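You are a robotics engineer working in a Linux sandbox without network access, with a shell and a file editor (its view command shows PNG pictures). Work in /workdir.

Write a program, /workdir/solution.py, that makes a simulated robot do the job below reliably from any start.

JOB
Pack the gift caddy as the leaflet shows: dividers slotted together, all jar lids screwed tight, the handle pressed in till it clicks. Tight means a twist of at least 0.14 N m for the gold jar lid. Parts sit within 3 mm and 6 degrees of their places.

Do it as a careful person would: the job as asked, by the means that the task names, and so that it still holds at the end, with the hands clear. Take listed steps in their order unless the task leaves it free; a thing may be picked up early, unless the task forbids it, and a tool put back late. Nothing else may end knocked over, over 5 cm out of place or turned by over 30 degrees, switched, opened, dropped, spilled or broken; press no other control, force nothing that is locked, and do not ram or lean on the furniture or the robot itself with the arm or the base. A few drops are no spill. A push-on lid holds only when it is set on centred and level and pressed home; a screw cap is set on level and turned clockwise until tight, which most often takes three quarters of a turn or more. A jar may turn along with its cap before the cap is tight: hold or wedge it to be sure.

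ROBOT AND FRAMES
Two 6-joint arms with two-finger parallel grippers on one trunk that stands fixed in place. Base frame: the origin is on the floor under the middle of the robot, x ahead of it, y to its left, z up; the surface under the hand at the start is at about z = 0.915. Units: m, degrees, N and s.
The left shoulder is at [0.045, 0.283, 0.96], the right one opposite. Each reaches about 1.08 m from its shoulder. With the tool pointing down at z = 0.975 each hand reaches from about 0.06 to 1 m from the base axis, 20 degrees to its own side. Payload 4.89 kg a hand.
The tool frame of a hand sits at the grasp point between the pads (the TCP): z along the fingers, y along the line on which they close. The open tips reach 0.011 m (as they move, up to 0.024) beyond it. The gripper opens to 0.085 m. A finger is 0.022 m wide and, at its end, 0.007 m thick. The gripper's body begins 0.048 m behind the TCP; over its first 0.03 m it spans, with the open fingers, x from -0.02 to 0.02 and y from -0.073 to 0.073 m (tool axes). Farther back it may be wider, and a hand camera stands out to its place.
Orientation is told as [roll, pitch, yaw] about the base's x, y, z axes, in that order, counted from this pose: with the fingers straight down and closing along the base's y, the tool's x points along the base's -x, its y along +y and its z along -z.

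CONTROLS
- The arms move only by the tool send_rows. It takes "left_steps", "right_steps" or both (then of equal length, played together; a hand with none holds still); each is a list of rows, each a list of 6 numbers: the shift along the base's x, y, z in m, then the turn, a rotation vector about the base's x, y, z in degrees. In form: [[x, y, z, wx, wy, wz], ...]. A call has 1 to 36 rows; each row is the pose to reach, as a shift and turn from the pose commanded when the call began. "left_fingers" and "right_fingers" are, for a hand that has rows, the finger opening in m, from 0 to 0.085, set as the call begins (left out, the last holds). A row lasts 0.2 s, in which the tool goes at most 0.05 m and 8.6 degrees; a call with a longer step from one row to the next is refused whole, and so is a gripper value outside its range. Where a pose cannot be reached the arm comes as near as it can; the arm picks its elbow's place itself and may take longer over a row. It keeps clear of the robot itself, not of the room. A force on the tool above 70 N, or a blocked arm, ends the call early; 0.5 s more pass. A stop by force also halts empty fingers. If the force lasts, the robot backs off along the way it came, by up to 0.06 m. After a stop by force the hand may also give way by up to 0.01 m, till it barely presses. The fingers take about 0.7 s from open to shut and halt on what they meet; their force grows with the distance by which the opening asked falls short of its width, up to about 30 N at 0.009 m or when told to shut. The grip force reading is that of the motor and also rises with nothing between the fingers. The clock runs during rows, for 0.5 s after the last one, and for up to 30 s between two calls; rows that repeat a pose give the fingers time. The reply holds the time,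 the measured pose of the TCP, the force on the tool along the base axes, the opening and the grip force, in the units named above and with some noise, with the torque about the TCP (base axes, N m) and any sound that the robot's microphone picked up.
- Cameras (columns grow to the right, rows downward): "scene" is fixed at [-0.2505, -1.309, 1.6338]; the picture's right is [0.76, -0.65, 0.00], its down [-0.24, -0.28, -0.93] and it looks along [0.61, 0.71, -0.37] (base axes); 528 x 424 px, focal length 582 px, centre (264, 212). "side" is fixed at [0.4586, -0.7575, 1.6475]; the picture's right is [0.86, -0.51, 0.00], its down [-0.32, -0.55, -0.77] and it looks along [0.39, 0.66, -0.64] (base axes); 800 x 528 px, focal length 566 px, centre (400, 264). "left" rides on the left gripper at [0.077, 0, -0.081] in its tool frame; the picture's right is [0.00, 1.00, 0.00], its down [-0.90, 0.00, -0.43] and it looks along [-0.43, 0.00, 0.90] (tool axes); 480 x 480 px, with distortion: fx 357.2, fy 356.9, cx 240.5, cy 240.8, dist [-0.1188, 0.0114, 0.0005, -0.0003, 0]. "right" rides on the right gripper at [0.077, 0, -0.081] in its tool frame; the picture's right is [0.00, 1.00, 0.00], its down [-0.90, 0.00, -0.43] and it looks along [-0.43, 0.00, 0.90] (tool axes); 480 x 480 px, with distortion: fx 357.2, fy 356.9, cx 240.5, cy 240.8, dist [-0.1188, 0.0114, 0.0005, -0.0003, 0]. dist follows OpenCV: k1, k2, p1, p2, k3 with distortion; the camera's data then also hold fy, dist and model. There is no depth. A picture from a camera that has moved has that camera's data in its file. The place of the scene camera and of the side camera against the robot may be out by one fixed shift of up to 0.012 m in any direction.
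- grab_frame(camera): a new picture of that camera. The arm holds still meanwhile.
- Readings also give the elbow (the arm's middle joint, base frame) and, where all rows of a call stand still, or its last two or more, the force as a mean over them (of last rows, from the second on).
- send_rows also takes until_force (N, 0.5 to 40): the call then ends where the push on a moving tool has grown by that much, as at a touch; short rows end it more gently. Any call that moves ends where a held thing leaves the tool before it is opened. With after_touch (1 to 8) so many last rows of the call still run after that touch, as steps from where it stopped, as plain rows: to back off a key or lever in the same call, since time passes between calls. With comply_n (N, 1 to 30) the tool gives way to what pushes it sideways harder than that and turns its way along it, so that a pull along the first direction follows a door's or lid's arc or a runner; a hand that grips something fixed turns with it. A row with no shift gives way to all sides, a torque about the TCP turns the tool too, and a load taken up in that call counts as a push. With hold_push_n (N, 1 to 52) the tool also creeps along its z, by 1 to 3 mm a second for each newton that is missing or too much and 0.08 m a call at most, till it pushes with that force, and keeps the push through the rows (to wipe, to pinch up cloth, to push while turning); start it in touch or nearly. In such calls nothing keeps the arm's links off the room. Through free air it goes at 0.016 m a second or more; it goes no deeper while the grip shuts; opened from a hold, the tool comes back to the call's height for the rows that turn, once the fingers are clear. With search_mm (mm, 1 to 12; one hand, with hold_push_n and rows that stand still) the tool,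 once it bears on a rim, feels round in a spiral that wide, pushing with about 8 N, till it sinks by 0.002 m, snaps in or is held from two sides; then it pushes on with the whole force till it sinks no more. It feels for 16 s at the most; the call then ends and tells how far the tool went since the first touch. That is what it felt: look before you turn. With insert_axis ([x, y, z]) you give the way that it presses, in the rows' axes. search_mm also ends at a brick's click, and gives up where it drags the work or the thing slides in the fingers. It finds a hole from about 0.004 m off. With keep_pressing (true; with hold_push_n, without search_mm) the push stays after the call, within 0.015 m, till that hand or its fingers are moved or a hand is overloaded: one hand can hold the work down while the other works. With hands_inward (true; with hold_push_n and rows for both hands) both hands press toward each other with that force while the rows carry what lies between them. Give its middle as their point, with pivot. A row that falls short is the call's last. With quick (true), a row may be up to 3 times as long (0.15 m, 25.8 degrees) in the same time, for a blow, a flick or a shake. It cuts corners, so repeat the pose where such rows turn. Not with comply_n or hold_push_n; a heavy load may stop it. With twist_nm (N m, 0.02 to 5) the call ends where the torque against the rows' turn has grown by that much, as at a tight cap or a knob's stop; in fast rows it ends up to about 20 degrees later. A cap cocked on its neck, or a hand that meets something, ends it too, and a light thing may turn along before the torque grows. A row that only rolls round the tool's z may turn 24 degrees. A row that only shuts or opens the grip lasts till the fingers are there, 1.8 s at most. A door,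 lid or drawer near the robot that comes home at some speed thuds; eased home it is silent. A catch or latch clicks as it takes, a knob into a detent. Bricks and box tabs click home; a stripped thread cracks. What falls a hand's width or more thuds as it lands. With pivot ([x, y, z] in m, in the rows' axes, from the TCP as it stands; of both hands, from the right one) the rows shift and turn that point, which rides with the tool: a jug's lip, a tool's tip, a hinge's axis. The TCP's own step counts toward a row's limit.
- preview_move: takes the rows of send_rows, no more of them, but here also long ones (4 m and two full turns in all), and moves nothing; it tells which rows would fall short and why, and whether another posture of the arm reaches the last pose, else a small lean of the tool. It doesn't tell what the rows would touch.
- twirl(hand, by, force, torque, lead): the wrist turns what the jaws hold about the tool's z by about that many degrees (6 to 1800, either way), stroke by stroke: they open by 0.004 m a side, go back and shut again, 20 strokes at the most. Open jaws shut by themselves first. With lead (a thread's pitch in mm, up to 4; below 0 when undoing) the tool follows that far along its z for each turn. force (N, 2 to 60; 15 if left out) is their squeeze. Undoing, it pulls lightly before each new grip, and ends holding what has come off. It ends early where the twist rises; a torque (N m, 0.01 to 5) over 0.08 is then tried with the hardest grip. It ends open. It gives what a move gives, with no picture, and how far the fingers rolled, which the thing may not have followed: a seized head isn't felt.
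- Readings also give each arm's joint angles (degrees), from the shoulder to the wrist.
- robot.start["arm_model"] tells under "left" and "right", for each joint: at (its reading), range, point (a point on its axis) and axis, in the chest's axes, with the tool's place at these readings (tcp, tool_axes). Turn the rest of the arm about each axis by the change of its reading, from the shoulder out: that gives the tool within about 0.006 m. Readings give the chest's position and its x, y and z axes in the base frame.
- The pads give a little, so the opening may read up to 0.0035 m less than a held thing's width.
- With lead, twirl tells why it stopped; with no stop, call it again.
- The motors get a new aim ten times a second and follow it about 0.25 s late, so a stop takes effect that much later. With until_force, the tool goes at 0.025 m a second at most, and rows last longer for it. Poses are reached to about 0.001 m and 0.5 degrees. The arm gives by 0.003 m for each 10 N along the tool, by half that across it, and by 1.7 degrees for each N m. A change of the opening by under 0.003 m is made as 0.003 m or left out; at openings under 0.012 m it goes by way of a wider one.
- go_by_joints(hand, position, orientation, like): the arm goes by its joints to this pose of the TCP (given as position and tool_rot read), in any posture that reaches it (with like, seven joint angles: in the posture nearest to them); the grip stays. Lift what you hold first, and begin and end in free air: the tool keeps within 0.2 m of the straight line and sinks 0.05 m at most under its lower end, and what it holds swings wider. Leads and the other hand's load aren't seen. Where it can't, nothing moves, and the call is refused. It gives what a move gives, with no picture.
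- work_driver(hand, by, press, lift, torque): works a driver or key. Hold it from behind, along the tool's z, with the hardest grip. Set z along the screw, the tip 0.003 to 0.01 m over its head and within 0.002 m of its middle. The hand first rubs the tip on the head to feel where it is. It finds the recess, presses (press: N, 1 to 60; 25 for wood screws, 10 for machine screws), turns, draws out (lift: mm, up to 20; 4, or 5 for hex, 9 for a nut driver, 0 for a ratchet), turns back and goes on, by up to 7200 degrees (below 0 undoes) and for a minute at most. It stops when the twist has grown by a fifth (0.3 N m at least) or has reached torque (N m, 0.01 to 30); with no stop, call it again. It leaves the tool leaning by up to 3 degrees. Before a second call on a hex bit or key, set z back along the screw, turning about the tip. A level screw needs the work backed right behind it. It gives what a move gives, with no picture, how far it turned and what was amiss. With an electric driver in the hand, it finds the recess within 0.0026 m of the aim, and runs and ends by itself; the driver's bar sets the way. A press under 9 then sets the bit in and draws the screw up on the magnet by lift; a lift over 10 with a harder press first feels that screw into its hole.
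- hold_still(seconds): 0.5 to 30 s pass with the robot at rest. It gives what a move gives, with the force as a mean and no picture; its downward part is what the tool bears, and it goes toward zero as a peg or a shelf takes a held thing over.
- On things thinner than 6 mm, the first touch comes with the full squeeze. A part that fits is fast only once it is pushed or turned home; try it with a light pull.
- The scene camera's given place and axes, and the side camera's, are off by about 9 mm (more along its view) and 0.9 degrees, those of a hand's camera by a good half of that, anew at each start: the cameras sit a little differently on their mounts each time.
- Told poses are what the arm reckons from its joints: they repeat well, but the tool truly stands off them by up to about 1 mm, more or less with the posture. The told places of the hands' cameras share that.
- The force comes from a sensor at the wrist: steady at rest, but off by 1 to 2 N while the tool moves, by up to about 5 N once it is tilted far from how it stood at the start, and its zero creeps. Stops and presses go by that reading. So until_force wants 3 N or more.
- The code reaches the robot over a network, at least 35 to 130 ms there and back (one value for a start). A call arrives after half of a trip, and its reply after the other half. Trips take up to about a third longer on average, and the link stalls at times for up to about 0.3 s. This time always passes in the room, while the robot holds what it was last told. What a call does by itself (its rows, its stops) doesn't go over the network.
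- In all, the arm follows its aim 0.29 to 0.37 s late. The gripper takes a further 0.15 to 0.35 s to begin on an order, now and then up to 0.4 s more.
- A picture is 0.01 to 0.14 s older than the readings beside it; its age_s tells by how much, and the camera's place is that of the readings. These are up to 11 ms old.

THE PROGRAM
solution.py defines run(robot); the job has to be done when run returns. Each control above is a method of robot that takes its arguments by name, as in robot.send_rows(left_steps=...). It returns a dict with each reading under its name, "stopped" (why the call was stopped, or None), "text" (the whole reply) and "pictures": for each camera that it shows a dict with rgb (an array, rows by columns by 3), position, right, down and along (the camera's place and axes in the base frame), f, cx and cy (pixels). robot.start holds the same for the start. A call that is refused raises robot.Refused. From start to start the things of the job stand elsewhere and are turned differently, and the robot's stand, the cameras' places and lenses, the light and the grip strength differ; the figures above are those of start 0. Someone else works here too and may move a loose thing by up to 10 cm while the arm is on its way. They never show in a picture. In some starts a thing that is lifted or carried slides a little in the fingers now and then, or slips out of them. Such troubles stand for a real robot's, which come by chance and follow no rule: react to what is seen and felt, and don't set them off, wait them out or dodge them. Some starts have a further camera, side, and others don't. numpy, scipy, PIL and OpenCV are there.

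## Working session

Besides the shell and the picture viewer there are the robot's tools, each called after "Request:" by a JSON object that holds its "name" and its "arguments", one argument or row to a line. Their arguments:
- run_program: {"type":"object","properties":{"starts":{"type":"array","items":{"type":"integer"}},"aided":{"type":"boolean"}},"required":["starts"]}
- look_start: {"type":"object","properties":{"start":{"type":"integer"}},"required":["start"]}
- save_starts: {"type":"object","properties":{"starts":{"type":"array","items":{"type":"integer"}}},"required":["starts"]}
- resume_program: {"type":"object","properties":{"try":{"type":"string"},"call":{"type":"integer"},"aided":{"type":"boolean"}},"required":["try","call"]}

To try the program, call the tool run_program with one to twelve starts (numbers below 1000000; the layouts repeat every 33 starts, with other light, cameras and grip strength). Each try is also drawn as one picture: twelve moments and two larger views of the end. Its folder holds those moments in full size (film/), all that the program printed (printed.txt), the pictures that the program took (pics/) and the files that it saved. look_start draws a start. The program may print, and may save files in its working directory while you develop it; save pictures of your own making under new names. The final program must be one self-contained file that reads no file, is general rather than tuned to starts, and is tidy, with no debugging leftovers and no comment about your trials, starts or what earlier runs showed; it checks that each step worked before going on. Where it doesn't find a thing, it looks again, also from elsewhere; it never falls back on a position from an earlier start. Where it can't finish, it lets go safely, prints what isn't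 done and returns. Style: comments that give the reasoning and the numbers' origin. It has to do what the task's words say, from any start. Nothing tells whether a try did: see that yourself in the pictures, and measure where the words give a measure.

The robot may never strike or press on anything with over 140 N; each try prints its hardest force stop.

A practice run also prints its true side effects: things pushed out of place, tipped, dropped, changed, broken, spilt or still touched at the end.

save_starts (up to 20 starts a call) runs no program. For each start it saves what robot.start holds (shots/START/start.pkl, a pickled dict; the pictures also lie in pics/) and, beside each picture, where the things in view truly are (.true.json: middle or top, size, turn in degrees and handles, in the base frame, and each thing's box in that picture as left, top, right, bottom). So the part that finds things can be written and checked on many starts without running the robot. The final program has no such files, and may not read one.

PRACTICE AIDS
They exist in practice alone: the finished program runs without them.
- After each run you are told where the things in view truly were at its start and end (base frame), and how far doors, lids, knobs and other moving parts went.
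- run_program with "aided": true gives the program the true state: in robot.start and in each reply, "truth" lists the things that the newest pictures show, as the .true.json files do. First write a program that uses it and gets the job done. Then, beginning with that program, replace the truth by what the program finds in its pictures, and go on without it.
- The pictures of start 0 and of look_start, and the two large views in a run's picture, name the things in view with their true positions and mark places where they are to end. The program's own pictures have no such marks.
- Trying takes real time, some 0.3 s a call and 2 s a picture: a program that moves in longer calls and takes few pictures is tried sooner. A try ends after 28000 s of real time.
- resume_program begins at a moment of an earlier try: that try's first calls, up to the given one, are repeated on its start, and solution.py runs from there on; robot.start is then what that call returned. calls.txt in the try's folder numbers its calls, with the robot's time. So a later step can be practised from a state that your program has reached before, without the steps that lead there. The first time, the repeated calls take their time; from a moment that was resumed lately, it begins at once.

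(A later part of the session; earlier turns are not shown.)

```bash
cd /workdir; cat dev/p90_job.py
```

```text
# ---------------------------------------------------------------------------------------------
# The job
# ---------------------------------------------------------------------------------------------

class Job(Hands):
    def fetch_caddy(self):
        """Brings the caddy to where both arms reach it. Its heart is turned away from the robot, which
        puts the jars' row next to the tray: jars and lids then need not pass over anything."""
        caddy, goal = self.caddy, Pose(WORK_SPOT, about_z(90))
        arm = self.take(caddy, self.plan(caddy, caddy.holds, [goal])).arm
        hold = arm.held.inverse
        arm.go(arm.pose.moved(0.02 * UP), step=0.01)
        # It is turned only once it is well clear of the leaflet and the parts.
        arm.go(Pose(WORK_SPOT + 0.02 * UP, caddy.pose.R) @ hold, step=0.02)
        arm.go(goal.moved(0.02 * UP) @ hold)
        arm.feel(goal.moved(-0.002 * UP) @ hold, 0.002, 6)
        self.release(arm)
        self.rise(arm)
        self.watch(self.other(arm), WORK_SPOT)
        view = self.other(arm).picture()
        spread = 0.005, 0.005, 0.001, 0.1, 0.1, 3
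        caddy.pose, rating = self.rate_widely(caddy, goal, [view], spread, [self.hand_cover(arm)], tries=6)
        note(caddy, caddy.pose, rating, "placed")
        if rating < caddy.enough or self.heart_first(caddy.pose, [view]) is not caddy.pose:
            raise Trouble("the caddy is not at the work spot the right way round")

    def doorstep(self, part, place):
        """Where a load comes to before it goes in over the caddy's far wall, the shortest way to
        its place; None for one that is over the caddy already."""
        caddy = self.caddy.pose
        if (np.abs(caddy.local(part.pose.p)[:2]) < CADDY.hi.max(0)[:2]).all():
            return None
        away = caddy.R[:, 1] * np.sign(caddy.R[0, 1])
        return place.moved((CADDY.hi[:, 1].max() + 0.02 - ((place(part.body.hull) - caddy.p) @ away).min()) * away)

    def line_up(self, arm, seat, wait):
        """Takes the load to where it waits over its seat, and corrects for how it and the caddy
        are seen there. Gives the pose of the tool with the load seated."""
        part = arm.load
        for _ in range(3):
            place = self.caddy.pose @ seat @ wait
            if np.linalg.norm((part.pose.p - place.p)[:2]) > 0.02:
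                if (arm.p - place.p)[1] * arm.side > 0.05:
                    self.watch(self.other(arm), place.p)
                else:
                    self.stand_aside(self.other(arm))
                self.carry(arm, place, self.doorstep(part, place))
            else:
                arm.go(place @ arm.held.inverse, step=0.01)
            self.see_load(arm, self.see_caddy(arm, place.p, both=True))
            miss, twist = part.pose.gap(self.caddy.pose @ seat @ wait)
            if miss < 0.005 and twist < 3:
                break
        arm.go(self.caddy.pose @ seat @ wait @ arm.held.inverse)
        return self.caddy.pose @ seat @ arm.held.inverse

    def lower(self, arm, home, slack, force):
        """Feels the load down to its seat, and tells whether it got there. Where it stops on an
        edge more than `slack` short of that, it is tried again 1.5 mm to each side."""
        x, y, _ = 0.0015 * (home @ arm.held).R.T
        for shift in (0 * x, x, -x, y, -y):
            aim = home.moved(shift)
            if shift.any():
                arm.go(arm.aim.moved(0.004 * UP))
            arm.go(Pose([*aim.p[:2], arm.aim.p[2]], aim.R))
            if arm.p[2] < aim.p[2] + slack + 0.006 or arm.feel(aim.moved((slack + 0.003) * UP), 0.003, force) is None:
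                arm.feel(aim.moved(-0.006 * UP), 0.001, force)
            say("down", (arm.p - home.p) * 1000, arm.force)
            if arm.p[2] - home.p[2] < slack:
                return True
        return False

    def put(self, part):
        """Takes a part to its seat and leaves it there. Gives the arm that did it."""
        # How high it waits (the caddy's rim is 42 mm over its floor, a fork 18 mm deep), how far
        # short of its seat it may stop, and the push that tells. A lid meets its thread 2 mm up,
        # and its jar's rim 9.5 mm up; the handle meets its catches 5 mm up at most; the dividers rub in their slots.
        height, slack, force = {LID: (0.025, 0.0065, 4), HANDLE: (0.03, 0.0065, 5), LONG: (0.056, 0.004, 7),
                                SHORT: (0.056, 0.004, 7)}.get(part.shape, (0.056, 0.005, 4))
        shift = (self.caddy.pose.local(part.jar.pose.p) - part.jar.seat.p) * [1, 1, 0] if part.jar else 0
        goals = [self.caddy.pose @ seat.moved(shift) for seat in part.seats()]
        arm, _, goal = self.pick_up(part, goals)
        self.link.snapped = False
        seat = self.caddy.pose.inverse @ goal
        for _ in range(3):
            # The long divider has only 1 mm to spare between the uprights, so it comes in askew.
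            home = self.line_up(arm, seat, Pose(height * UP, about_z(35 if part.shape is LONG else 0)))
            if part.shape is LONG:
                arm.go(home.moved(0.05 * UP).turned([0, 0, 13], self.caddy.pose.p))
                arm.path(home.moved(0.047 * UP), sweep_step=1.5, until_force=5)
            if self.lower(arm, home, slack, force):
                if part.shape in (LID, HANDLE):
                    arm.press(10)       # sets it level
                    say("first", (arm.p - home.p) * 1000, arm.force, arm.torque)
                self.release(arm)
                part.pose, part.packed = self.caddy.pose @ seat, True
                return arm
            arm.go(Pose([*arm.aim.p[:2], home.p[2] + height], arm.aim.R), step=0.005)
        raise Trouble(f"the {part.name} does not go down to its place")

    def tighten(self, arm, lid):
        """Screws the lid down with the finger tips on its top. The push holds the jar fast on the
        caddy's floor, and no finger has to pass between the jar and its neighbours."""
        width, points = 0.028, self.obstacles(lid, lid.jar)
        top = vec(*lid.pose.p[:2], (self.caddy.pose @ lid.seat).p[2] + LID.height + tip_reach(width))
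        free = [yaw for yaw in range(-120, 121, 10) if arm.reaches(Pose(top, tool(yaw)))
                and self.room(arm, Pose(top, tool(yaw)), width, points) > 0.004]
        span, first = max(((next(n for n in range(0, 110, 10) if yaw - n - 10 not in free or n == 100), yaw)
                           for yaw in free), default=(0, 0))
        if span < 20:
            raise Trouble(f"there is no room to turn {lid.name}")
        start = Pose(top, tool(first))
        self.travel(arm, start.moved(0.03 * UP), width)
        for _ in range(int(700 / span) + 3):
            arm.go(start.moved(0.009 * UP), fingers=width)
            if arm.feel(start.moved(-0.007 * UP), 0.001) is None or arm.p[2] > top[2] + 0.0048:
                lid.packed = lid.turned > 0
                raise Trouble(f"{lid.name} does not sit on its jar")
            say("touch", (arm.p - top) * 1000)
            # The thread starts under a light push. The jar's foot holds about 0.009 N m for each
            # newton of push, and 0.2 N m is asked for, to be well over the task's 0.14.
            force = 14 if lid.turned < 140 else 32 if lid.turned < 420 else 45
            stopped = arm.press(force, span, twist_nm=0.2)
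            stroke = first - yaw_and_lean(arm.R)[0]
            lid.turned += stroke
            say("stroke", (arm.p - top) * 1000, stroke, arm.force, arm.width)
            arm.go(arm.pose.moved(0.008 * UP), step=0.004)
            if stopped and stroke < 10 and lid.turned > 140:        # a fresh stroke gets nowhere
                lid.tight = True
                return
        raise Trouble(f"{lid.name} does not get tight")

    def press_home(self, arm, handle):
        """Presses on the middle of the handle with shut fingers, harder each time, till it clicks."""
        now = yaw_and_lean(arm.R)[0]
        yaw = now + wrap(self.caddy.pose.yaw - now, 180)        # the nearer way round
        top = Pose(self.caddy.pose(handle.seat.p + 0.014 * UP) + tip_reach(0) * UP, tool(yaw))
        self.travel(arm, top.moved(0.03 * UP), 0)
        if arm.feel(top.moved(-0.004 * UP), 0.001) is None or arm.p[2] > top.p[2] + 0.009:
            handle.packed = False
            raise Trouble("the handle does not lie in its forks")
        say("top", (arm.p - top.p) * 1000, arm.force)
        for force in (20, 35, 52):              # push fits take up to 45 N
            if not self.link.snapped:
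                arm.press(force)
                say("pressed", force, (arm.p - top.p) * 1000, arm.force, self.link.snapped)
        arm.go(arm.pose.moved(0.02 * UP), step=0.004)
        if not self.link.snapped:
            raise Trouble("the handle has not clicked")

    def inspect(self, arm, part):
        """Looks at a packed part from nearly straight above. That it is down on the floor has been
        felt; what the picture tells well is its place across the floor and its turn."""
        # The camera, 77 mm beside the fingers, looks toward the caddy's middle to see most of it.
        outward = part.seat.p[0] if abs(part.seat.p[0]) > 0.05 else arm.R[:, 0] @ self.caddy.pose.R[:, 0]
        R = tool(self.caddy.pose.yaw + (180 if outward > 0 else 0))
        self.travel(arm, Pose([*(part.pose.p - 0.045 * R[:, 0])[:2], max(OVER_ALL, part.pose.p[2] + 0.12)], R), OPEN)
        own = self.see_caddy(arm, part.pose.p, both=False)[0]
        pose = self.confirm(arm, part, own, (0.003, 0.003, 0.001, 0.1, 0.1, 3))
        if pose is None:
            part.packed = part.turned > 0
            raise Trouble(f"the {part.name} is not at its place")
        part.pose = Pose([*pose.p[:2], (self.caddy.pose @ part.seat).p[2]], about_z(pose.yaw))

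    def settle(self, arm, part):
        """Checks the part at its place. The picture is good to about 0.7 mm, so from 1.8 of the
        task's 3 mm on, the part is slid back; where the fingers have to squeeze past other parts
        for that, only from 2.7 mm on. The slots and forks leave the long parts no such play."""
        for slides in range(5):
            self.inspect(arm, part)
            goal = min((self.caddy.pose @ seat for seat in part.seats()), key=lambda seat: seat.gap(part.pose)[1])
            goal = Pose(goal.p, goal.R if part.period else part.pose.R)
            miss, twist = part.pose.gap(goal)
            say("seat error", (part.pose.p - goal.p) * 1000, twist)
            if part.slim or (miss < 0.0018 and twist < 3.5):
                return
            within = miss < 0.0027 and twist < 5.4
            plan = slides < 4 and self.plan(part, part.holds, [goal], [arm], SNUG if within else TIGHT)
            if not plan and within:
                return
            if not plan:
                raise Trouble(f"the {part.name} does not stay at its place")
            self.travel(arm, (part.pose @ plan.hold.pose).moved(0.04 * UP))
            self.grip(arm, part, plan.hold)
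            arm.go(goal @ plan.hold.pose, step=0.001)
            self.release(arm)
            if part.jar:
                part.jar.pose = Pose([*goal.p[:2], part.jar.pose.p[2]], part.jar.pose.R)

    def work_on(self, part):
        if not self.caddy.sure:
            self.find(self.caddy)
        if not (part.sure or part.packed):
            self.find(part)
        if part is self.caddy:
            return self.fetch_caddy()
        if part.packed:
            arm = self.arms["right"]
            self.stand_aside(self.other(arm))
        else:
            arm = self.put(part)
        if part.shape is LID and not part.tight:
            self.inspect(arm, part)
            self.tighten(arm, part)
        if part.shape is HANDLE and not self.link.snapped:
            self.press_home(arm, part)
        return self.settle(arm, part)

    def free_hands(self):
        """Puts back what a hand still holds, and takes both hands up."""
        for arm in self.arms.values():
            with contextlib.suppress(Trouble):
                if arm.load and not arm.load.packed:
                    self.set_down(arm, arm.load.origin)
            with contextlib.suppress(Trouble):
                if arm.load:        # it is let go only where it rests on something
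                    arm.feel(arm.pose.moved(-0.2 * UP), 0.004)
                    self.release(arm)
            with contextlib.suppress(Trouble):
                if arm.width > arm.asked + 0.0015:      # else opening would only shove what is beside them
                    arm.fingers(arm.width + 0.007)
                self.rise(arm)
            with contextlib.suppress(Trouble):
                if arm.p[2] < OVER_ALL - 0.002:     # where the robot itself is in the way, this leads out
                    arm.feel(arm.aside, 0.02, 10)

    def persist(self, work, *args):
        """Does a step, and after a mishap frees the hands and starts it over. Gives what went wrong
        last, or None once it has worked. Pictures with nothing to fit to raise a ValueError."""
        for _ in range(6):
            try:
                work(*args)
                return None
            except (Trouble, ValueError) as trouble:
                fault = str(trouble)
                say("TROUBLE", repr(trouble), "t", self.link.reply["t"])
                self.free_hands()
                for part in (self.caddy, *args):        # a mishap may have shoved the caddy as well
                    part.sure = False
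        return fault

    def attempt(self, part):
        """Works on a part, provided that what it rests on is done."""
        lacking = [o.name for o in (self.caddy, part.jar) if o and o is not part and not o.done]
        part.fault = f"the {lacking[0]} is not at its place" if lacking else self.persist(self.work_on, part)
        part.done = part.fault is None

    def begin(self):
        for arm in self.arms.values():
            self.calibrate(arm)
        for _ in range(3):      # loads are carried low, so all that stands in their way has to be known
            if not all(part.sure for part in [self.caddy, *self.parts]):
                self.survey()

    def sequence(self):
        """The leaflet's order. What later parts may have nudged is checked once more while it is
        still in plain view: the dividers before the cells are filled, the rest before the handle."""
        dividers, contents, handle = self.parts[:4], self.parts[4:-1], self.parts[-1]
        again = [part for part in contents[:-1] if part.shape is not JAR]
        return [self.caddy, *dividers, *dividers[:-1], *contents, *again, handle]

    def end(self):
        for arm in self.arms.values():
            self.persist(lambda: self.stand_aside(arm))
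        undone = [f"{part.name} ({part.fault})" for part in [self.caddy, *self.parts] if not part.done]
        print("Not done: " + "; ".join(undone) if undone else "The caddy is packed.")


def run(robot):
    job = Job(robot)
    fault = job.persist(job.begin)
    if fault:
        print(f"Nothing is packed: {fault}")
    else:
        for part in job.sequence():
            job.attempt(part)
        job.end()
```

```bash
cd /workdir; cat dev/p80_hands.py
```

```text
# ---------------------------------------------------------------------------------------------
# Taking, carrying and setting down
# ---------------------------------------------------------------------------------------------

LOW = BOARD + 0.025         # a load this high passes the board's clips and the tray's edge
WRIST = vec(0, 0, -0.08)    # the widest part of the hand, in the tool frame
SNUG = 9.0                  # the cost of a plan whose fingers graze something,
TIGHT = 35.0                # and of one whose fingers have to push it 6 mm aside

Plan = namedtuple("Plan", "arm hold goal")


class Hands(Scene):
    def obstacles(self, *but):
        return np.concatenate([np.zeros((0, 3))] + [o.solid() for o in self.known() if o not in but])

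    def room(self, arm, pose, width, points, floor=COUNTER):
        """Distance from the hand and the wrist at a pose to the nearest of the points, or 4 mm more
        than to the floor, whose height is known well. The wrist's housing is 0.066 m in radius."""
        hand = hand_shape(round(1000 * width))
        near = pose.local(points[np.linalg.norm(points - pose([0, 0, -0.05]), axis=1) < 0.135])
        gaps = [pose(hand.hull)[:, 2].min() - floor + 0.004, *hand.distance(near)]
        for end in arm.posture(pose)[2] if slant(pose) > 30 else ():
            gaps.append(np.linalg.norm(points - end, axis=1).min(initial=end[2] - COUNTER) - 0.066 - 0.015)
        return min(gaps)

    def crowding(self, *args):
        """A cost that starts where less than 6 mm of room are left."""
        return (max(0.006 - self.room(*args), 0) / 0.002) ** 2

    def plan(self, part, holds, goals, arms=None, limit=TIGHT):
        """Chooses the arm, the hold and one of the part's equivalent goals: within reach, as upright
        as may be, and with room for the hand both where it is taken and where it is let go.
        Gives None if that costs more than the limit."""
        points, floor = self.obstacles(part, part.jar), min(part.lowest(part.pose), BOARD)
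        takes, ends = [], {}
        for arm, hold in itertools.product(arms or self.arms.values(), holds):
            at = part.pose @ hold.pose
            if slant(at) < 65.5 and arm.reaches(at) and arm.reaches(at.moved(0.025 * UP)):
                shy = sum(12 * np.exp(-np.sum((at(WRIST) - p) ** 2) / 0.05 ** 2) for p in part.blocked)
                awkward = (arm.posture(at)[1] / 100) ** 2 + (4 * at.R[2, 1]) ** 2 + 3 * (arm is not self.arm_for(at.p))
                takes.append((hold.cost + shy + awkward + slant(at) / 8, arm, hold))
        best = limit, None, None, None
        downs = np.array([goal.R[2] for goal in goals])
        for cost, arm, hold in sorted(takes, key=lambda take: take[0]):
            if cost < best[0]:
                cost += self.crowding(arm, part.pose @ hold.pose, hold.width + part.gape, points, floor)
            if cost >= best[0]:
                continue
            # Only a part that is handed over ends up in a level hand.
            for k in np.flatnonzero(downs @ hold.pose.R[:, 2] < (0.1 if holds is part.passes else -0.5)):
                at = goals[k] @ hold.pose
                key = arm.name, *np.round(at.p, 3), *np.round(at.R.ravel(), 2)     # round parts repeat them
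                if key not in ends:
                    reached = arm.reaches(at) and arm.reaches(at.moved(0.1 * UP))
                    ends[key] = ((arm.posture(at)[1] / 130) ** 2 + (slant(at) / 30) ** 2
                                 + self.crowding(arm, at, hold.width + 0.006, points) if reached else np.inf)
                best = min(best, (cost + ends[key], arm, hold, goals[k]), key=lambda b: b[0])
        say(best[1] and ("plan", part.name, round(best[0], 2), best[1].name, np.round(np.r_[yaw_and_lean((part.pose @ best[2].pose).R)]), np.round(np.r_[yaw_and_lean((best[3] @ best[2].pose).R)]), round(best[3].tilt)))
        return Plan(*best[1:]) if best[1] else None

    def travel(self, arm, goal, fingers=None):
        """Takes the empty hand up, across and down."""
        if np.linalg.norm((goal.p - arm.p)[:2]) > 0.01 or arm.aim.gap(goal)[1] > 10:
            self.rise(arm)
            arm.go(arm.within_reach(goal.moved(max(OVER_ALL - goal.p[2], 0) * UP)), fingers=fingers)
        if arm.aim.gap(goal)[0] > 0.001 or arm.aim.gap(goal)[1] > 1:
            arm.go(goal, fingers=fingers)

    def carry(self, arm, place, by=None):
        """Takes the load to a place, by way of another if one is given, and only as high as the
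        things on the way call for, so that a slip would be a short fall."""
        part, points = arm.load, self.obstacles(arm.load)
        goal, turned = place @ arm.held.inverse, (by or place) @ arm.held.inverse

        def at_height(pose, z):
            return arm.within_reach(Pose([*pose.p[:2], z], pose.R))

        def clear(pose):
            at = pose @ arm.held
            near = at.local(points[np.linalg.norm(points - at(part.body.middle), axis=1) < part.body.radius + 0.02])
            return (part.body.distance(near) > 0.012).all() and self.room(arm, pose, arm.gripped, points, BOARD) > 0.008

        def needed(pose):
            z = pose.p[2] + LOW - part.lowest(pose @ arm.held)
            while not clear(at_height(pose, z)) and z < OVER_ALL + 0.08:
                z += 0.005
            return z

        # It turns only after a third of the way, clear of what stands behind the parts.
        stops = [arm.aim, arm.aim.moved((turned.p - arm.aim.p) / 3), turned] + [goal] * (by is not None)
        stops = [Pose([*stop.p[:2], arm.aim.p[2]], stop.R) for stop in stops]
        track = [arm.aim] + [pose for a, b in zip(stops, stops[1:]) for pose in arm.line(a, b, step=0.025)]
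        heights = [needed(pose) for pose in track]
        corners = [arm.aim, *[at_height(pose, max(heights[max(k - 1, 0):k + 2])) for k, pose in enumerate(track)], goal]
        poses = []
        for a, b in zip(corners, corners[1:]):
            steep = abs(a.p[2] - b.p[2]) > 0.012
            poses += arm.line(a, b, step=0.016) if steep or a.gap(b)[1] > 8 or a.gap(b)[0] > 0.04 else [b]
        arm.arrive(goal, arm.follow(poses))

    def grip(self, arm, part, hold):
        """Comes down on the part along the fingers and shuts them."""
        at, down = part.pose @ hold.pose, part.pose.R @ hold.pose.R[:, 2]
        # A flat divider leaves the tips only 3 mm, so they feel for what it lies on. With one end
        # on the board, that may be 9 mm from where the pictures put it.
        flat = part.slim and any(hold is edge for edge in part.passes)
        last = at.moved(-0.01 * flat * down)
        arm.fingers(hold.width + part.gape)
        if arm.feel(at.moved(-0.025 * down), 0.02, 5) is not None or (arm.feel(last, 0.004) or 0) > 0.002:
            part.blocked.append(at(WRIST))
            raise Trouble(f"the way to the {part.name} is blocked")
        if flat:
            late = tip_reach(hold.width) - tip_reach(hold.width + part.gape)    # what they stretch by in shutting
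            arm.feel(at.moved((late + 0.012) * down), 0.001)
            say("floor", (arm.p - at.p) * 1000)
            arm.go(arm.pose.moved(-(late - 0.0005) * down))
        # Asking for 9 mm less gives the full squeeze; an edge gets the least there is.
        asked = max(hold.width - (0.004 if flat else 0.012), 0)
        arm.gripped = arm.fingers(asked)
        say("grip", part.name, arm.gripped, "t", self.link.reply["t"])
        if not max(hold.width - 0.0045, asked + 0.0012) < arm.gripped < hold.width + 0.003:
            arm.fingers(hold.width + part.gape)
            part.blocked.append(at(WRIST))
            raise Trouble(f"the {part.name} could not be gripped")
        arm.load, arm.held, part.origin = part, arm.pose.inverse @ part.pose, part.pose
        # The pads draw the part into their middle and square to them.
        square = hold.pose.inverse
        if any(hold is usual for usual in part.holds) and part.shape is HANDLE:
            square = Pose(square.p * [1, 0, 1], tool(yaw_and_lean(hold.pose.R)[0]).T)
        arm.held = square.moved((arm.held.p - square.p) * [0, 0, not flat])

    def take(self, part, plan, giver=None):
        """Grips the part as planned, after a fresh look at it."""
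        if plan is None:
            raise Trouble(f"there is no room to take the {part.name}")
        arm, hold, _ = plan
        if not giver and (part.pose.p - self.other(arm).p)[1] * arm.side < 0.3:
            self.stand_aside(self.other(arm))
        at = part.pose @ hold.pose
        over = at.moved(max(0.1, OVER_ALL - 0.025 - at.p[2]) * UP)
        self.travel(arm, arm.within_reach(over.moved(-0.025 * at.R[:, 2] * [1, 1, 0])), hold.width + part.gape)
        # One view tells height and tilt poorly, so these are kept unless the part leans on something.
        rise, tilt = (0.0002, 0.05) if np.abs(part.pose.R[2]).max() > 0.9995 else (0.002, 3)
        if giver:
            pose = self.confirm(arm, part, arm.picture(), (0.005, 0.005, rise, tilt, tilt, 4), [self.hand_cover(giver)])
        else:
            pose = self.confirm(arm, part, arm.picture(), (0.003, 0.003, rise, tilt, tilt, 2))
        if pose is None:
            raise Trouble(f"the {part.name} is not where it was")
        if part.slim and pose.tilt < 35:
            pose = pose.moved((part.pose.p - pose.p) @ pose.R[:, 0] * pose.R[:, 0])     # nor does it show its ends well
        part.pose = pose
        self.grip(arm, part, hold)
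        part.mirages, part.blocked = [], []
        return plan

    def release(self, arm):
        """Opens the fingers by 3 mm a side, which fits between the packed parts, and backs off."""
        arm.let_go(max(arm.gripped + 0.007, 0.014))
        arm.go(arm.pose.moved(-0.025 * arm.R[:, 2]), step=0.01)

    def set_down(self, arm, place):
        """Sets the load down on the counter or the board and lets go of it there."""
        self.carry(arm, place.moved((LOW + 0.005 - COUNTER) * UP))
        goal = place @ arm.held.inverse
        spare = goal(hand_shape(round(1000 * arm.gripped)).hull)[:, 2].min() - COUNTER - 0.002
        if arm.feel(goal.moved(max(0.006, -spare) * UP), 0.005) is None:
            arm.feel(goal.moved(max(-0.012, -spare) * UP), 0.0015)
        self.release(arm)
        self.rise(arm)

    def see_load(self, arm, views):
        """Measures how the load sits in the hand. The pads leave it free only to slide between
        them and to swing about the line on which they close. The pictures tell that to about
        2 mm and 2.5 degrees (1 degree for a long part), so less than that counts as nothing."""
        part, more = arm.load, [self.hand_cover(arm)]
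        pads = Pose(arm.pose([0, 0, tip_reach(arm.width) - 0.007]), arm.R)
        pose, rating = self.rate_widely(part, part.pose, views, (0.001, 0.0003, 0.005, 0.1, 6, 0.1), more, pads, 12)
        if part.slim:
            pose = lengthwise(part.shape, pose, views, self.covers(part, pose) + more, 0.012)
        if rating < 0.12:
            raise Trouble(f"the {part.name} does not sit right in the hand")
        change = pose @ part.pose.inverse
        (x, _, z), swing = pads.local(change(pads.p)), rotvec(change.R) @ arm.R[:, 1]
        say("held", part.name, f"r={rating:.2f}", np.round([1000 * x, 1000 * z, swing], 1))
        if abs(swing) > (1.3 if part.slim else 3.5) or np.hypot(x, z) > 0.003:
            part.pose = varied(part.pose, pads, vec(x, 0, z, 0, swing, 0))
        elif part.slim:
            part.pose = varied(part.pose, pads, vec(x, 0, z, 0, 0, 0))
        note(part, part.pose, rating, "held")
        arm.held = arm.pose.inverse @ part.pose

    def free_spot(self, arm, part):
        """The nearest place with room all round on the arm's side of the bare strip of counter."""
        points = self.obstacles(part)
        spots = [vec(x, arm.side * y, COUNTER) for x in (0.56, 0.62) for y in (0.26, 0.32, 0.38)]
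        return min(spots, key=lambda spot: np.linalg.norm(spot - part.pose.p)
                   + 10 * max(0.1 - np.linalg.norm(points - spot, axis=1).min(), 0))

    def set_right(self, part):
        """Sets a part that cannot be packed as it lies on its foot at a free spot. The hand turns it
        by 120 degrees at most, so from upside down it is laid or toppled onto its side first, and
        a lid is only brought to where there is room to take it for a hand-over."""
        nearer = self.arm_for(part.pose.p)
        halfway = {LID: (180,), HANDLE: (45,), LONG: (30, 150), SHORT: (30, 150)}.get(part.shape, (90,))
        for angle, arm in itertools.product((0, *halfway), (nearer, self.other(nearer))):
            spot = self.free_spot(arm, part) + 0.008 * UP * bool(angle)
            goals = [Pose(spot, about_z(yaw)) @ part.tipped(angle) @ spin
                     for yaw in range(0, 360, 20) for spin in part.spins()[:None if angle % 180 else 1]]
            plan = self.plan(part, part.rescues, goals, [arm])
            if plan:
                break
        arm, _, goal = self.take(part, plan)
        self.set_down(arm, goal)
        if angle:
            self.find(part)
        else:
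            part.pose = Pose([*part.pose.p[:2], COUNTER], about_z(part.pose.yaw))

    def meetings(self, part, giver):
        """Where a part is handed over: beside the caddy, within reach of the taking hand from above,
        and high enough for the wrist of the giving hand, which is level, to clear the counter.
        A lid that lay upside down is still tipped by 40 degrees there, toward the taking arm."""
        if part.slim:       # the second place brings a hold on its far end within the giver's reach
            meetings = [Pose([0.57, -giver.side * y, 1.10], about_z(90)) for y in (0.2, 0.16)]
        else:
            meetings = [Pose([0.57, giver.side * 0.2, 1.10], about_z(-giver.side * 55) @ turn([0, 40, 0]))]
        return [meeting @ spin for meeting in meetings for spin in part.spins()]

    def hand_over(self, part, plan, goals):
        """Turns a flat divider or a lid that lies upside down further than one hand can."""
        giver, _, meeting = self.take(part, plan)
        level = meeting @ giver.held.inverse
        self.stand_aside(self.other(giver))
        self.carry(giver, Pose(level.p, tool(yaw_and_lean(level.R)[0])) @ giver.held)
        giver.go(level)
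        # The taking fingers close across the giving ones, and on a divider's other half.
        given = part.pose.inverse @ giver.pose
        holds = [hold for hold in part.holds if abs(hold.pose.R[:, 1] @ given.R[:, 1]) < 0.2
                 and (not part.slim or hold.pose.p[0] * np.sign(given.p[0]) < -0.02)]
        plan = self.take(part, self.plan(part, holds, goals, [self.other(giver)]), giver)
        giver.let_go(giver.gripped + 0.018)
        giver.go(giver.aim.moved(-0.08 * giver.R[:, 2]), step=0.02)
        giver.go(Pose(giver.aim.p + [0, giver.side * 0.3, 0.08], giver.aim.R))
        self.stand_aside(giver)
        part.origin = Pose(self.free_spot(plan.arm, part), about_z(part.pose.yaw))
        return plan

    def pick_up(self, part, goals):
        """Gets the part into a hand the right way up for one of the goals, however it lies."""
        for _ in range(3):
            plan, giver = self.plan(part, part.holds, goals), self.arm_for(part.pose.p)
            if plan:
                break
            if part.passes and part.pose.tilt > 60:
                plan = self.plan(part, part.passes, self.meetings(part, giver), [giver])
            if plan:
                return self.hand_over(part, plan, goals)
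            self.set_right(part)
        return self.take(part, plan)
```

```bash
cd /workdir; cat dev/p70_scene.py
```

```text
# ---------------------------------------------------------------------------------------------
# Knowing where things are
# ---------------------------------------------------------------------------------------------

AREA = (0.42, -0.78), (1.06, 0.86)      # the part of the counter within the arms' reach
WORK_SPOT = vec(0.585, 0.03, COUNTER)   # where both arms reach all of the caddy with the hand upright
CLEAR = 0.60        # rating that no fit with edges mistaken for each other reaches
ANGLES = (0, 0), (15, 8), (-15, 4)      # each new search looks from further round, and more steeply
OVER_ALL = COUNTER + 0.175              # TCP level at which the finger tips clear the caddy's uprights


def look_pose(target, yaw, dip, distance):
    """Tool pose whose camera looks at the target along a bearing, `dip` degrees below level."""
    R = tool(yaw, (64.5 - dip) * heading(yaw - 90))
    return Pose(target - R @ (distance * CAMERA_ALONG + CAMERA_AT), R)


class Scene:
    """The two arms, the parts, and all the looking that keeps the parts' poses up to date."""

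    def __init__(self, robot):
        self.link = Link(robot)
        self.arms = {name: Arm(self.link, name) for name in ("left", "right")}
        self.caddy, self.parts = caddy_part(), leaflet_parts()
        self.overviews = 0

    def other(self, arm):
        return self.arms["right" if arm.name == "left" else "left"]

    def known(self, but=None):
        return [part for part in [self.caddy, *self.parts] if part.pose is not None and part is not but]

    def covers(self, part, at):
        """What may hide some of the part at a pose: (shape, pose) of its neighbours and its contents."""
        others = [(o.shape, at @ part.pose.inverse @ o.pose if part is self.caddy and o.packed else o.pose)
                  for o in self.known(part)]
        return [(shape, pose) for shape, pose in others
                if np.linalg.norm(pose.p - at.p) < (0.3 if CADDY in (shape, part.shape) else 0.16)]

    def hand_cover(self, arm):
        return hand_shape(round(1000 * arm.width)), arm.pose

    def set_caddy(self, pose):
        for part in self.parts:
            if part.packed:
                part.pose = pose @ self.caddy.pose.inverse @ part.pose
        self.caddy.pose = pose

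    def rise(self, arm):
        if arm.p[2] < OVER_ALL - 0.002:
            arm.go(arm.within_reach(arm.pose.moved((OVER_ALL - arm.p[2]) * UP)))

    def arm_for(self, spot):
        return self.arms["left" if spot[1] > WORK_SPOT[1] else "right"]

    def stand_aside(self, arm):
        if arm.pose.gap(arm.aside)[0] > 0.01:
            self.rise(arm)
            arm.go(arm.aside, fingers=OPEN)

    def watch(self, arm, spot):
        """Sets an idle arm's camera where it sees a spot of the caddy from the side, with its
        fingers 0.17 m short of it: out of the way of a hand that works there."""
        goal = look_pose(vec(spot[0], spot[1], COUNTER + 0.075), -arm.side * 52, 32, 0.36)
        if arm.pose.gap(goal)[0] > 0.01:
            self.rise(arm)
            arm.go(goal, fingers=OPEN)

    def calibrate(self, arm):
        """Finds the camera's place on its mount from five views of the bare counter. Turning the
        hand shows the sideways errors, shifting it that of the height, leaning it those of tilt."""
        for x, y in ((0.58, 0.25), (0.56, 0.12), (0.55, 0.33)):
            views = []
            for dx, dy, z, R in ((0, 0, 1.10, tool(90)), (0, -0.06, 1.09, tool(0)), (0, 0.06, 1.09, tool(0)),
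                                 (-0.06, 0, 1.09, tool(0, (0, -20, 0))), (0, 0, 1.10, tool(-90))):
                arm.go(Pose([x + dx, arm.side * y + dy, z], R), fingers=OPEN)
                views.append(arm.picture())
            mount, misfit, matches = solve_mount(views)
            if misfit < 0.0003 and matches > 100:       # sound matches agree to about 0.1 mm
                arm.mount, arm.gain = mount, counter_gain(views)
                return
        raise Trouble(f"the {arm.name} camera could not be calibrated")

    def overview(self):
        """Views of the whole counter, near and far, and each time from other angles."""
        swing, steeper = ANGLES[self.overviews % 3]
        self.overviews += 1
        views = []
        for arm in self.arms.values():
            self.rise(arm)
            self.stand_aside(self.other(arm))
            for x, y, yaw, dip in ((0.66, 0.02, -10, 66), (0.84, 0.08, -15, 58), (0.88, 0.27, 0, 62),
                                   (0.88, 0.42, 20, 58), (0.80, 0.55, 15, 62), (0.64, 0.36, 0, 66)):
                pose = look_pose(vec(x, arm.side * y, COUNTER), arm.side * (yaw + swing), dip + steeper, 0.46)
                arm.go(arm.within_reach(pose), fingers=OPEN)
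                views.append(arm.picture())
        return views

    def rate(self, part, pose, views, spread, reaches=(6, 4, 2, 2), more=(), frame=None):
        """Fits the part near a pose. The rating is high only if both edges and colour agree."""
        views = [v for v in views if np.linalg.norm(v.p - pose.p) < SIGHT]
        covers = self.covers(part, pose) + list(more)
        pose, support = fit(part.shape, pose, views, spread, covers, reaches, frame)
        if part is self.caddy and part.done:    # filled, it shows little but shadow; its many edges suffice
            return pose, support ** 2
        share = colour_share(part.shape, part.colour, pose, views, covers) if views else 0.0
        return pose, support ** 2 * np.sqrt(min(share / 0.4, 1))

    def rate_widely(self, part, pose, views, spread, more=(), frame=None, tries=24):
        """The same from many first guesses, scattered as widely as `spread` says, for a part that
        may be farther off than one fit reaches. It ends at the first clear match."""
        scatter = np.random.default_rng(0).normal(size=(tries, 6)) * spread
        best, each = (pose, 0.0), 0.6 * vec(*spread)
        for x in [np.zeros(6), *scatter]:
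            guess = varied(pose, frame or Pose(pose(part.shape.middle)), x)
            best = max(best, self.rate(part, guess, views, each, (8, 5, 3, 2), more, frame), key=lambda f: f[1])
            if best[1] > CLEAR:
                break
        return self.rate(part, best[0], views, each, (3, 2, 2), more, frame)

    def confirm(self, arm, part, view, spread, more=()):
        """Fits a part near where it should be in a hand's view; None if it is not there. A lamp
        mirrored in its top can spoil a view, so a poor one is repeated from 5 cm aside."""
        def fitted(view):
            pose, rating = self.rate_widely(part, part.pose, [view], spread, more, tries=12)
            if part.packed and part.shape in (TIN, LID):
                # In a cell, the walls' edges run close beside its own and can mislead the fit. They
                # lack its colour, whose border gives the place wherever two fifths of it show.
                bordered = self.rate_widely(part, part.pose, [view.only(part.colour)], spread, more, tries=12)
                if bordered[1] > 0.4 ** 2:
                    pose, rating = bordered[0], max(rating, bordered[1])
            return pose, rating

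        here, least = arm.aim, 0.26 if part.shape is LID else 0.19      # an empty spot stays under that
        pose, rating = fitted(view)
        if rating < 1.4 * least:
            note(part, pose, rating, "poor")
            arm.go(here.moved(vec(-0.05, 0, 0.03)))
            pose, rating = max((pose, rating), fitted(arm.picture()), key=lambda f: f[1])
            arm.go(here)
        note(part, pose, rating, "packed" if part.packed else "hover")
        return pose if rating > least else None

    def taken(self, part, pose):
        """Whether the part would cut into another known one there, as a look-alike does."""
        inner = pose(0.3 * part.shape.middle + 0.7 * part.shape.faces[::5])
        others = [o for o in self.known(part) if o is not part.jar and not (part is self.caddy and o.packed)]
        return (any(np.linalg.norm(pose.p - p) < 0.01 for p in part.mirages)
                or any(np.mean(o.shape.distance(o.pose.local(inner)) < 0.002) > 0.15 for o in others
                       if np.linalg.norm(o.pose.p - pose.p) < 0.3))

    def search(self, part, maps):
        """For each way in which the part usually lies, the best-rated place in the maps that no
        other known part takes up."""
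        # Between the counter and the board, a fit reaches either level.
        level, slack, tilt = (COUNTER, 0.001, 0.2) if part is self.caddy else ((COUNTER + BOARD) / 2, 0.004, 0.5)
        for rest in part.rests():
            step = np.degrees(0.005 / np.linalg.norm(rest(part.shape.faces)[:, :2], axis=1).max())
            period = 360 if 1 < rest.tilt < 179 else min(part.period, 180)
            yaws = np.arange(0, period, step) if period else [0]        # the ends miss by 2.5 mm at most
            guesses = maps.likely(part.shape, part.colour, rest.moved(level * UP), yaws)
            found = [self.rate(part, guess, maps.views, (0.004, 0.004, slack, tilt, tilt, 3))
                     for guess in itertools.islice((g for g in guesses if not self.taken(part, g)), 14)]
            pose, rating = max((f for f in found if not self.taken(part, f[0])), key=lambda f: f[1], default=(None, 0))
            if part.shape is LID and 0.1 < rating < CLEAR:      # it may lean on the tray's edge
                pose, rating = self.rate_widely(part, pose, maps.views, (0.003, 0.003, 0.003, 12, 12, 1))
            if pose is not None:
                yield pose
            if rating > 1.3 * part.enough and not part.handled:
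                break

    def search_fallen(self, part, views, spot):
        """The likeliest poses round a spot for a part that may lean on something or lie on top of it."""
        near = [o for o in self.known(part) if np.linalg.norm(o.pose.p - spot) < 0.3]
        blind = [view.without(o.pose(o.shape.hull) for o in near if o.colour == part.colour) for view in views]
        guesses = tumbled(part.shape, part.colour, blind, spot, [(o.shape, o.pose) for o in near])
        rng, swing = np.random.default_rng(0), np.degrees(0.006 / part.shape.radius)

        def judged(guess):
            pose, rating = self.rate(part, guess, views, (0.005, 0.005, 0.005, swing, swing, swing), (8, 5, 3, 2))
            return self.evidence(part, pose, rating, views), pose

        # Labels and shade leave the colour's guess up to 35 degrees off, with one face right at
        # best. So the six best are swung about their corners at random, and keep what fits better.
        best = sorted(map(judged, itertools.islice(guesses, 30)), key=lambda b: -b[0])[:6]
        for _ in range(30):
            best = [max(b, judged(b[1].turned(rng.normal(size=3) * 1.5 * swing, b[1](rng.choice(part.shape.hull)))),
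                        key=lambda b: b[0]) for b in best]
        return [pose for _, pose in best]

    def evidence(self, part, pose, rating, views):
        """Ranks rival poses of a part by how much outline the pictures bear out, beyond the third
        that any pose gets by chance. A part stays aslant or aloft only on something, and that
        is seldom a thing not known."""
        hull = pose(np.r_[part.body.hull, part.body.faces])
        if hull[:, 2].min() < COUNTER - 0.006 or self.taken(part, pose):
            return -np.inf
        level = np.abs(pose.R[2]).max() > 0.99 if part.period else abs(wrap(pose.tilt, 90)) < 8
        if not (level and hull[:, 2].min() < BOARD + 0.005):
            propped = any(o.body.distance(o.pose.local(hull)).min() < 0.005 for o in self.known(part))
            rating *= 0.9 if propped else 0.65
        pixels = [view.project(pose(shown_edges(part.shape, pose, view, self.covers(part, pose))[0]))
                  for view in views if np.linalg.norm(view.p - pose.p) < SIGHT]
        return sum(len(np.unique(np.round(p / 3), axis=0)) for p in pixels) * (np.sqrt(rating) - 0.35)

    def grounded(self, part, pose, views):
        """Refits a part with what the pictures tell least well taken as known: what is nearly level
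        is level (leaning on a 9 mm edge tips a lid by 11 degrees or more), and stands on the counter
        or the board. Heights come out up to 4 mm too low, which is not held against the rating."""
        if part.slim or part is self.caddy:     # a filled caddy looks much the same two cells further along
            pose = lengthwise(part.shape, pose, views, self.covers(part, pose), 0.04 if part.slim else 0.13)
        if not part.period and 7 < pose.tilt < 173:     # a round part's x axis may as well be the level one
            pose = pose @ Pose(np.zeros(3), about_z(bearing(pose.R[2]) + 90))
        top = max([*pose.R.T, *-pose.R.T], key=lambda axis: axis[2])
        if top[2] > np.cos(np.radians(7)):
            pose = pose.turned(np.degrees(np.cross(top, UP)), pose(part.shape.middle))
            low = part.lowest(pose)
            if low < BOARD + 0.005:
                pose = pose.moved(((COUNTER if low < COUNTER + 0.003 else BOARD) - low) * UP)
                pose = self.rate(part, pose, views, (0.002, 0.002, 0.0001, 0.02, 0.02, 1), (3, 2, 2))[0]
                return pose, self.rate(part, pose, views, (0.001, 0.001, 0.001, 0.02, 0.02, 1), (3, 2, 2))[1]
        return self.rate(part, pose, views, (0.002, 0.002, 0.002, 2, 2, 2), (3, 2, 2))

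    def likeliest(self, part, poses, views):
        """The best of the rival poses that are possible, with its rating."""
        # The handle is alike on top and beneath.
        found = [self.grounded(part, pose, views) for pose in poses if part.shape is not HANDLE or pose.tilt < 135]
        say("rivals", [(round(float(r), 2), round(p.tilt), round(max(self.evidence(part, p, r, views), -99))) for p, r in found])
        weights = [self.evidence(part, *f, views) for f in found]
        return found[np.argmax(weights)] if np.isfinite(weights).any() else (None, 0)

    def locate(self, part, maps, spot=None):
        """Searches the maps for the part, and for any pose round a spot where it may have fallen.
        Takes note of it, and tells whether it was there."""
        views, poses = maps.views, list(self.search(part, maps))
        if part.handled:        # it may have fallen right onto its seat; the caddy's is where it stood
            spread = 0.002, 0.002, 0.003, *[np.degrees(0.002 / part.shape.radius)] * 3
            poses.append(self.rate_widely(part, self.caddy.pose @ part.seat, views, spread, tries=8)[0])
        plain = any(self.grounded(part, pose, views)[1] > 0.75 for pose in poses if spot is not None)
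        if spot is not None and part is not self.caddy and not plain:
            poses += self.search_fallen(part, views, spot)
        if part.handled and part is not self.caddy:     # it may have fallen end over end
            poses += [part.reversed(pose) for pose in poses]
        pose, rating = self.likeliest(part, poses, views)
        if pose is not None and part is not self.caddy and (part.handled or pose.tilt > 45):
            # Its two ends look much alike, so both ways round get a close fit before it is settled.
            spread = 0.003, 0.003, 0.002, *[np.degrees(0.003 / part.shape.radius)] * 3
            rivals = [self.rate_widely(part, guess, views, spread)[0] for guess in (pose, part.reversed(pose))]
            pose, rating = self.likeliest(part, [pose, *rivals], views)
        note(part, pose, rating)
        pose = pose if rating > part.enough * (0.7 if part.missed else 1) else None
        if pose is not None and part is self.caddy:
            pose = self.heart_first(pose, maps.views)
        if pose is not None and part is self.caddy and part.pose is not None:
            self.set_caddy(pose)
        elif pose is not None:
            part.pose = pose
        part.sure = pose is not None
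        return part.sure

    def heart_first(self, pose, views):
        """The caddy's shape is the same both ways round; the heart tells which is its front.
        Once that is settled, it is taken to have turned the shorter way."""
        flipped = pose @ Pose(np.zeros(3), about_z(180))
        if self.caddy.done:
            return min(pose, flipped, key=lambda p: p.gap(self.caddy.pose)[1])
        here, there = heart_share(pose, views), heart_share(flipped, views)
        turned = (there or 0) > max(here or 0, 0.4) or (there is None and here is not None and here < 0.1)
        return flipped if turned else pose

    def survey(self):
        """Searches the whole counter for all that is missing. Plain, large things come first, so
        that their edges are not taken for those of a divider or the handle."""
        maps = Maps(self.overview(), *AREA)
        for part in sorted([self.caddy, *self.parts], key=lambda part: part.slim):
            if not (part.sure or part.packed):
                part.missed = not self.locate(part, maps)

    def find(self, part):
        """Looks for a part that is not where it was thought to be: first round its last place,
        from three sides, then over the whole counter."""
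        part.sure = False
        if part.pose is not None:
            last = part.pose(part.shape.middle) * [1, 1, 0] + COUNTER * UP
            arm = self.arm_for(last)
            self.rise(arm)
            self.stand_aside(self.other(arm))
            views, (more, steeper) = [], ANGLES[(self.overviews - 1) % 3]
            for swing, dip in ((-40, 58), (0, 74), (40, 58)):
                pose = look_pose(last + 0.03 * UP, bearing(last - arm.shoulder) + swing + more, dip + steeper, 0.37)
                arm.go(arm.within_reach(pose), fingers=OPEN)
                views.append(arm.picture())
            part.mirages = [p for p in part.mirages if p is not part.pose.p]
            if self.locate(part, Maps(views, last[:2] - 0.16, last[:2] + 0.16), last):      # moves go up to 0.1 m
                return
            part.mirages.append(part.pose.p)
        self.survey()
        if not part.sure:
            raise Trouble(f"the {part.name} is not to be found")

    def see_caddy(self, arm, spot, both):
        """Renews the caddy's pose from the working hand's view, so that the arm's own errors drop
        out, and gives the views. The other hand looks too if asked or if the first is in doubt.
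        The arms disagree by about 1 mm, so its camera is moved to where it sees the same pose."""
        caddy, own = self.caddy, arm.picture()
        spread, reaches = (0.002, 0.002, 0.0008, 0.1, 0.1, 0.5), (8, 5, 3, 2, 2, 2)
        pose, own_rating = self.rate(caddy, caddy.pose, [own], spread, reaches)
        note(caddy, pose, own_rating, "own")
        if own_rating > 0.4 and not both:       # shifted lengthwise, it would still have half its edges in line
            self.set_caddy(pose)
            return [own]
        self.watch(self.other(arm), spot)
        side = self.other(arm).picture()
        for searched in (False, True):
            seen, side_rating = self.rate(caddy, caddy.pose, [side], spread, reaches, [self.hand_cover(arm)])
            pose, own_rating = self.rate(caddy, seen, [own], spread, reaches)
            note(caddy, seen, side_rating, "side")
            if max(side_rating, own_rating) > (0.2 if searched else 0.33):
                break
            if searched or not self.locate(caddy, Maps([own, side], pose.p[:2] - 0.13, pose.p[:2] + 0.13)):
                caddy.sure = False
                raise Trouble("the caddy is not where it was")
        self.set_caddy(pose if own_rating > 0.25 else seen)
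        if side_rating > 0.25:
            side.move(caddy.pose @ seen.inverse)
        side.weight = 0.5
        return [own, side]
```

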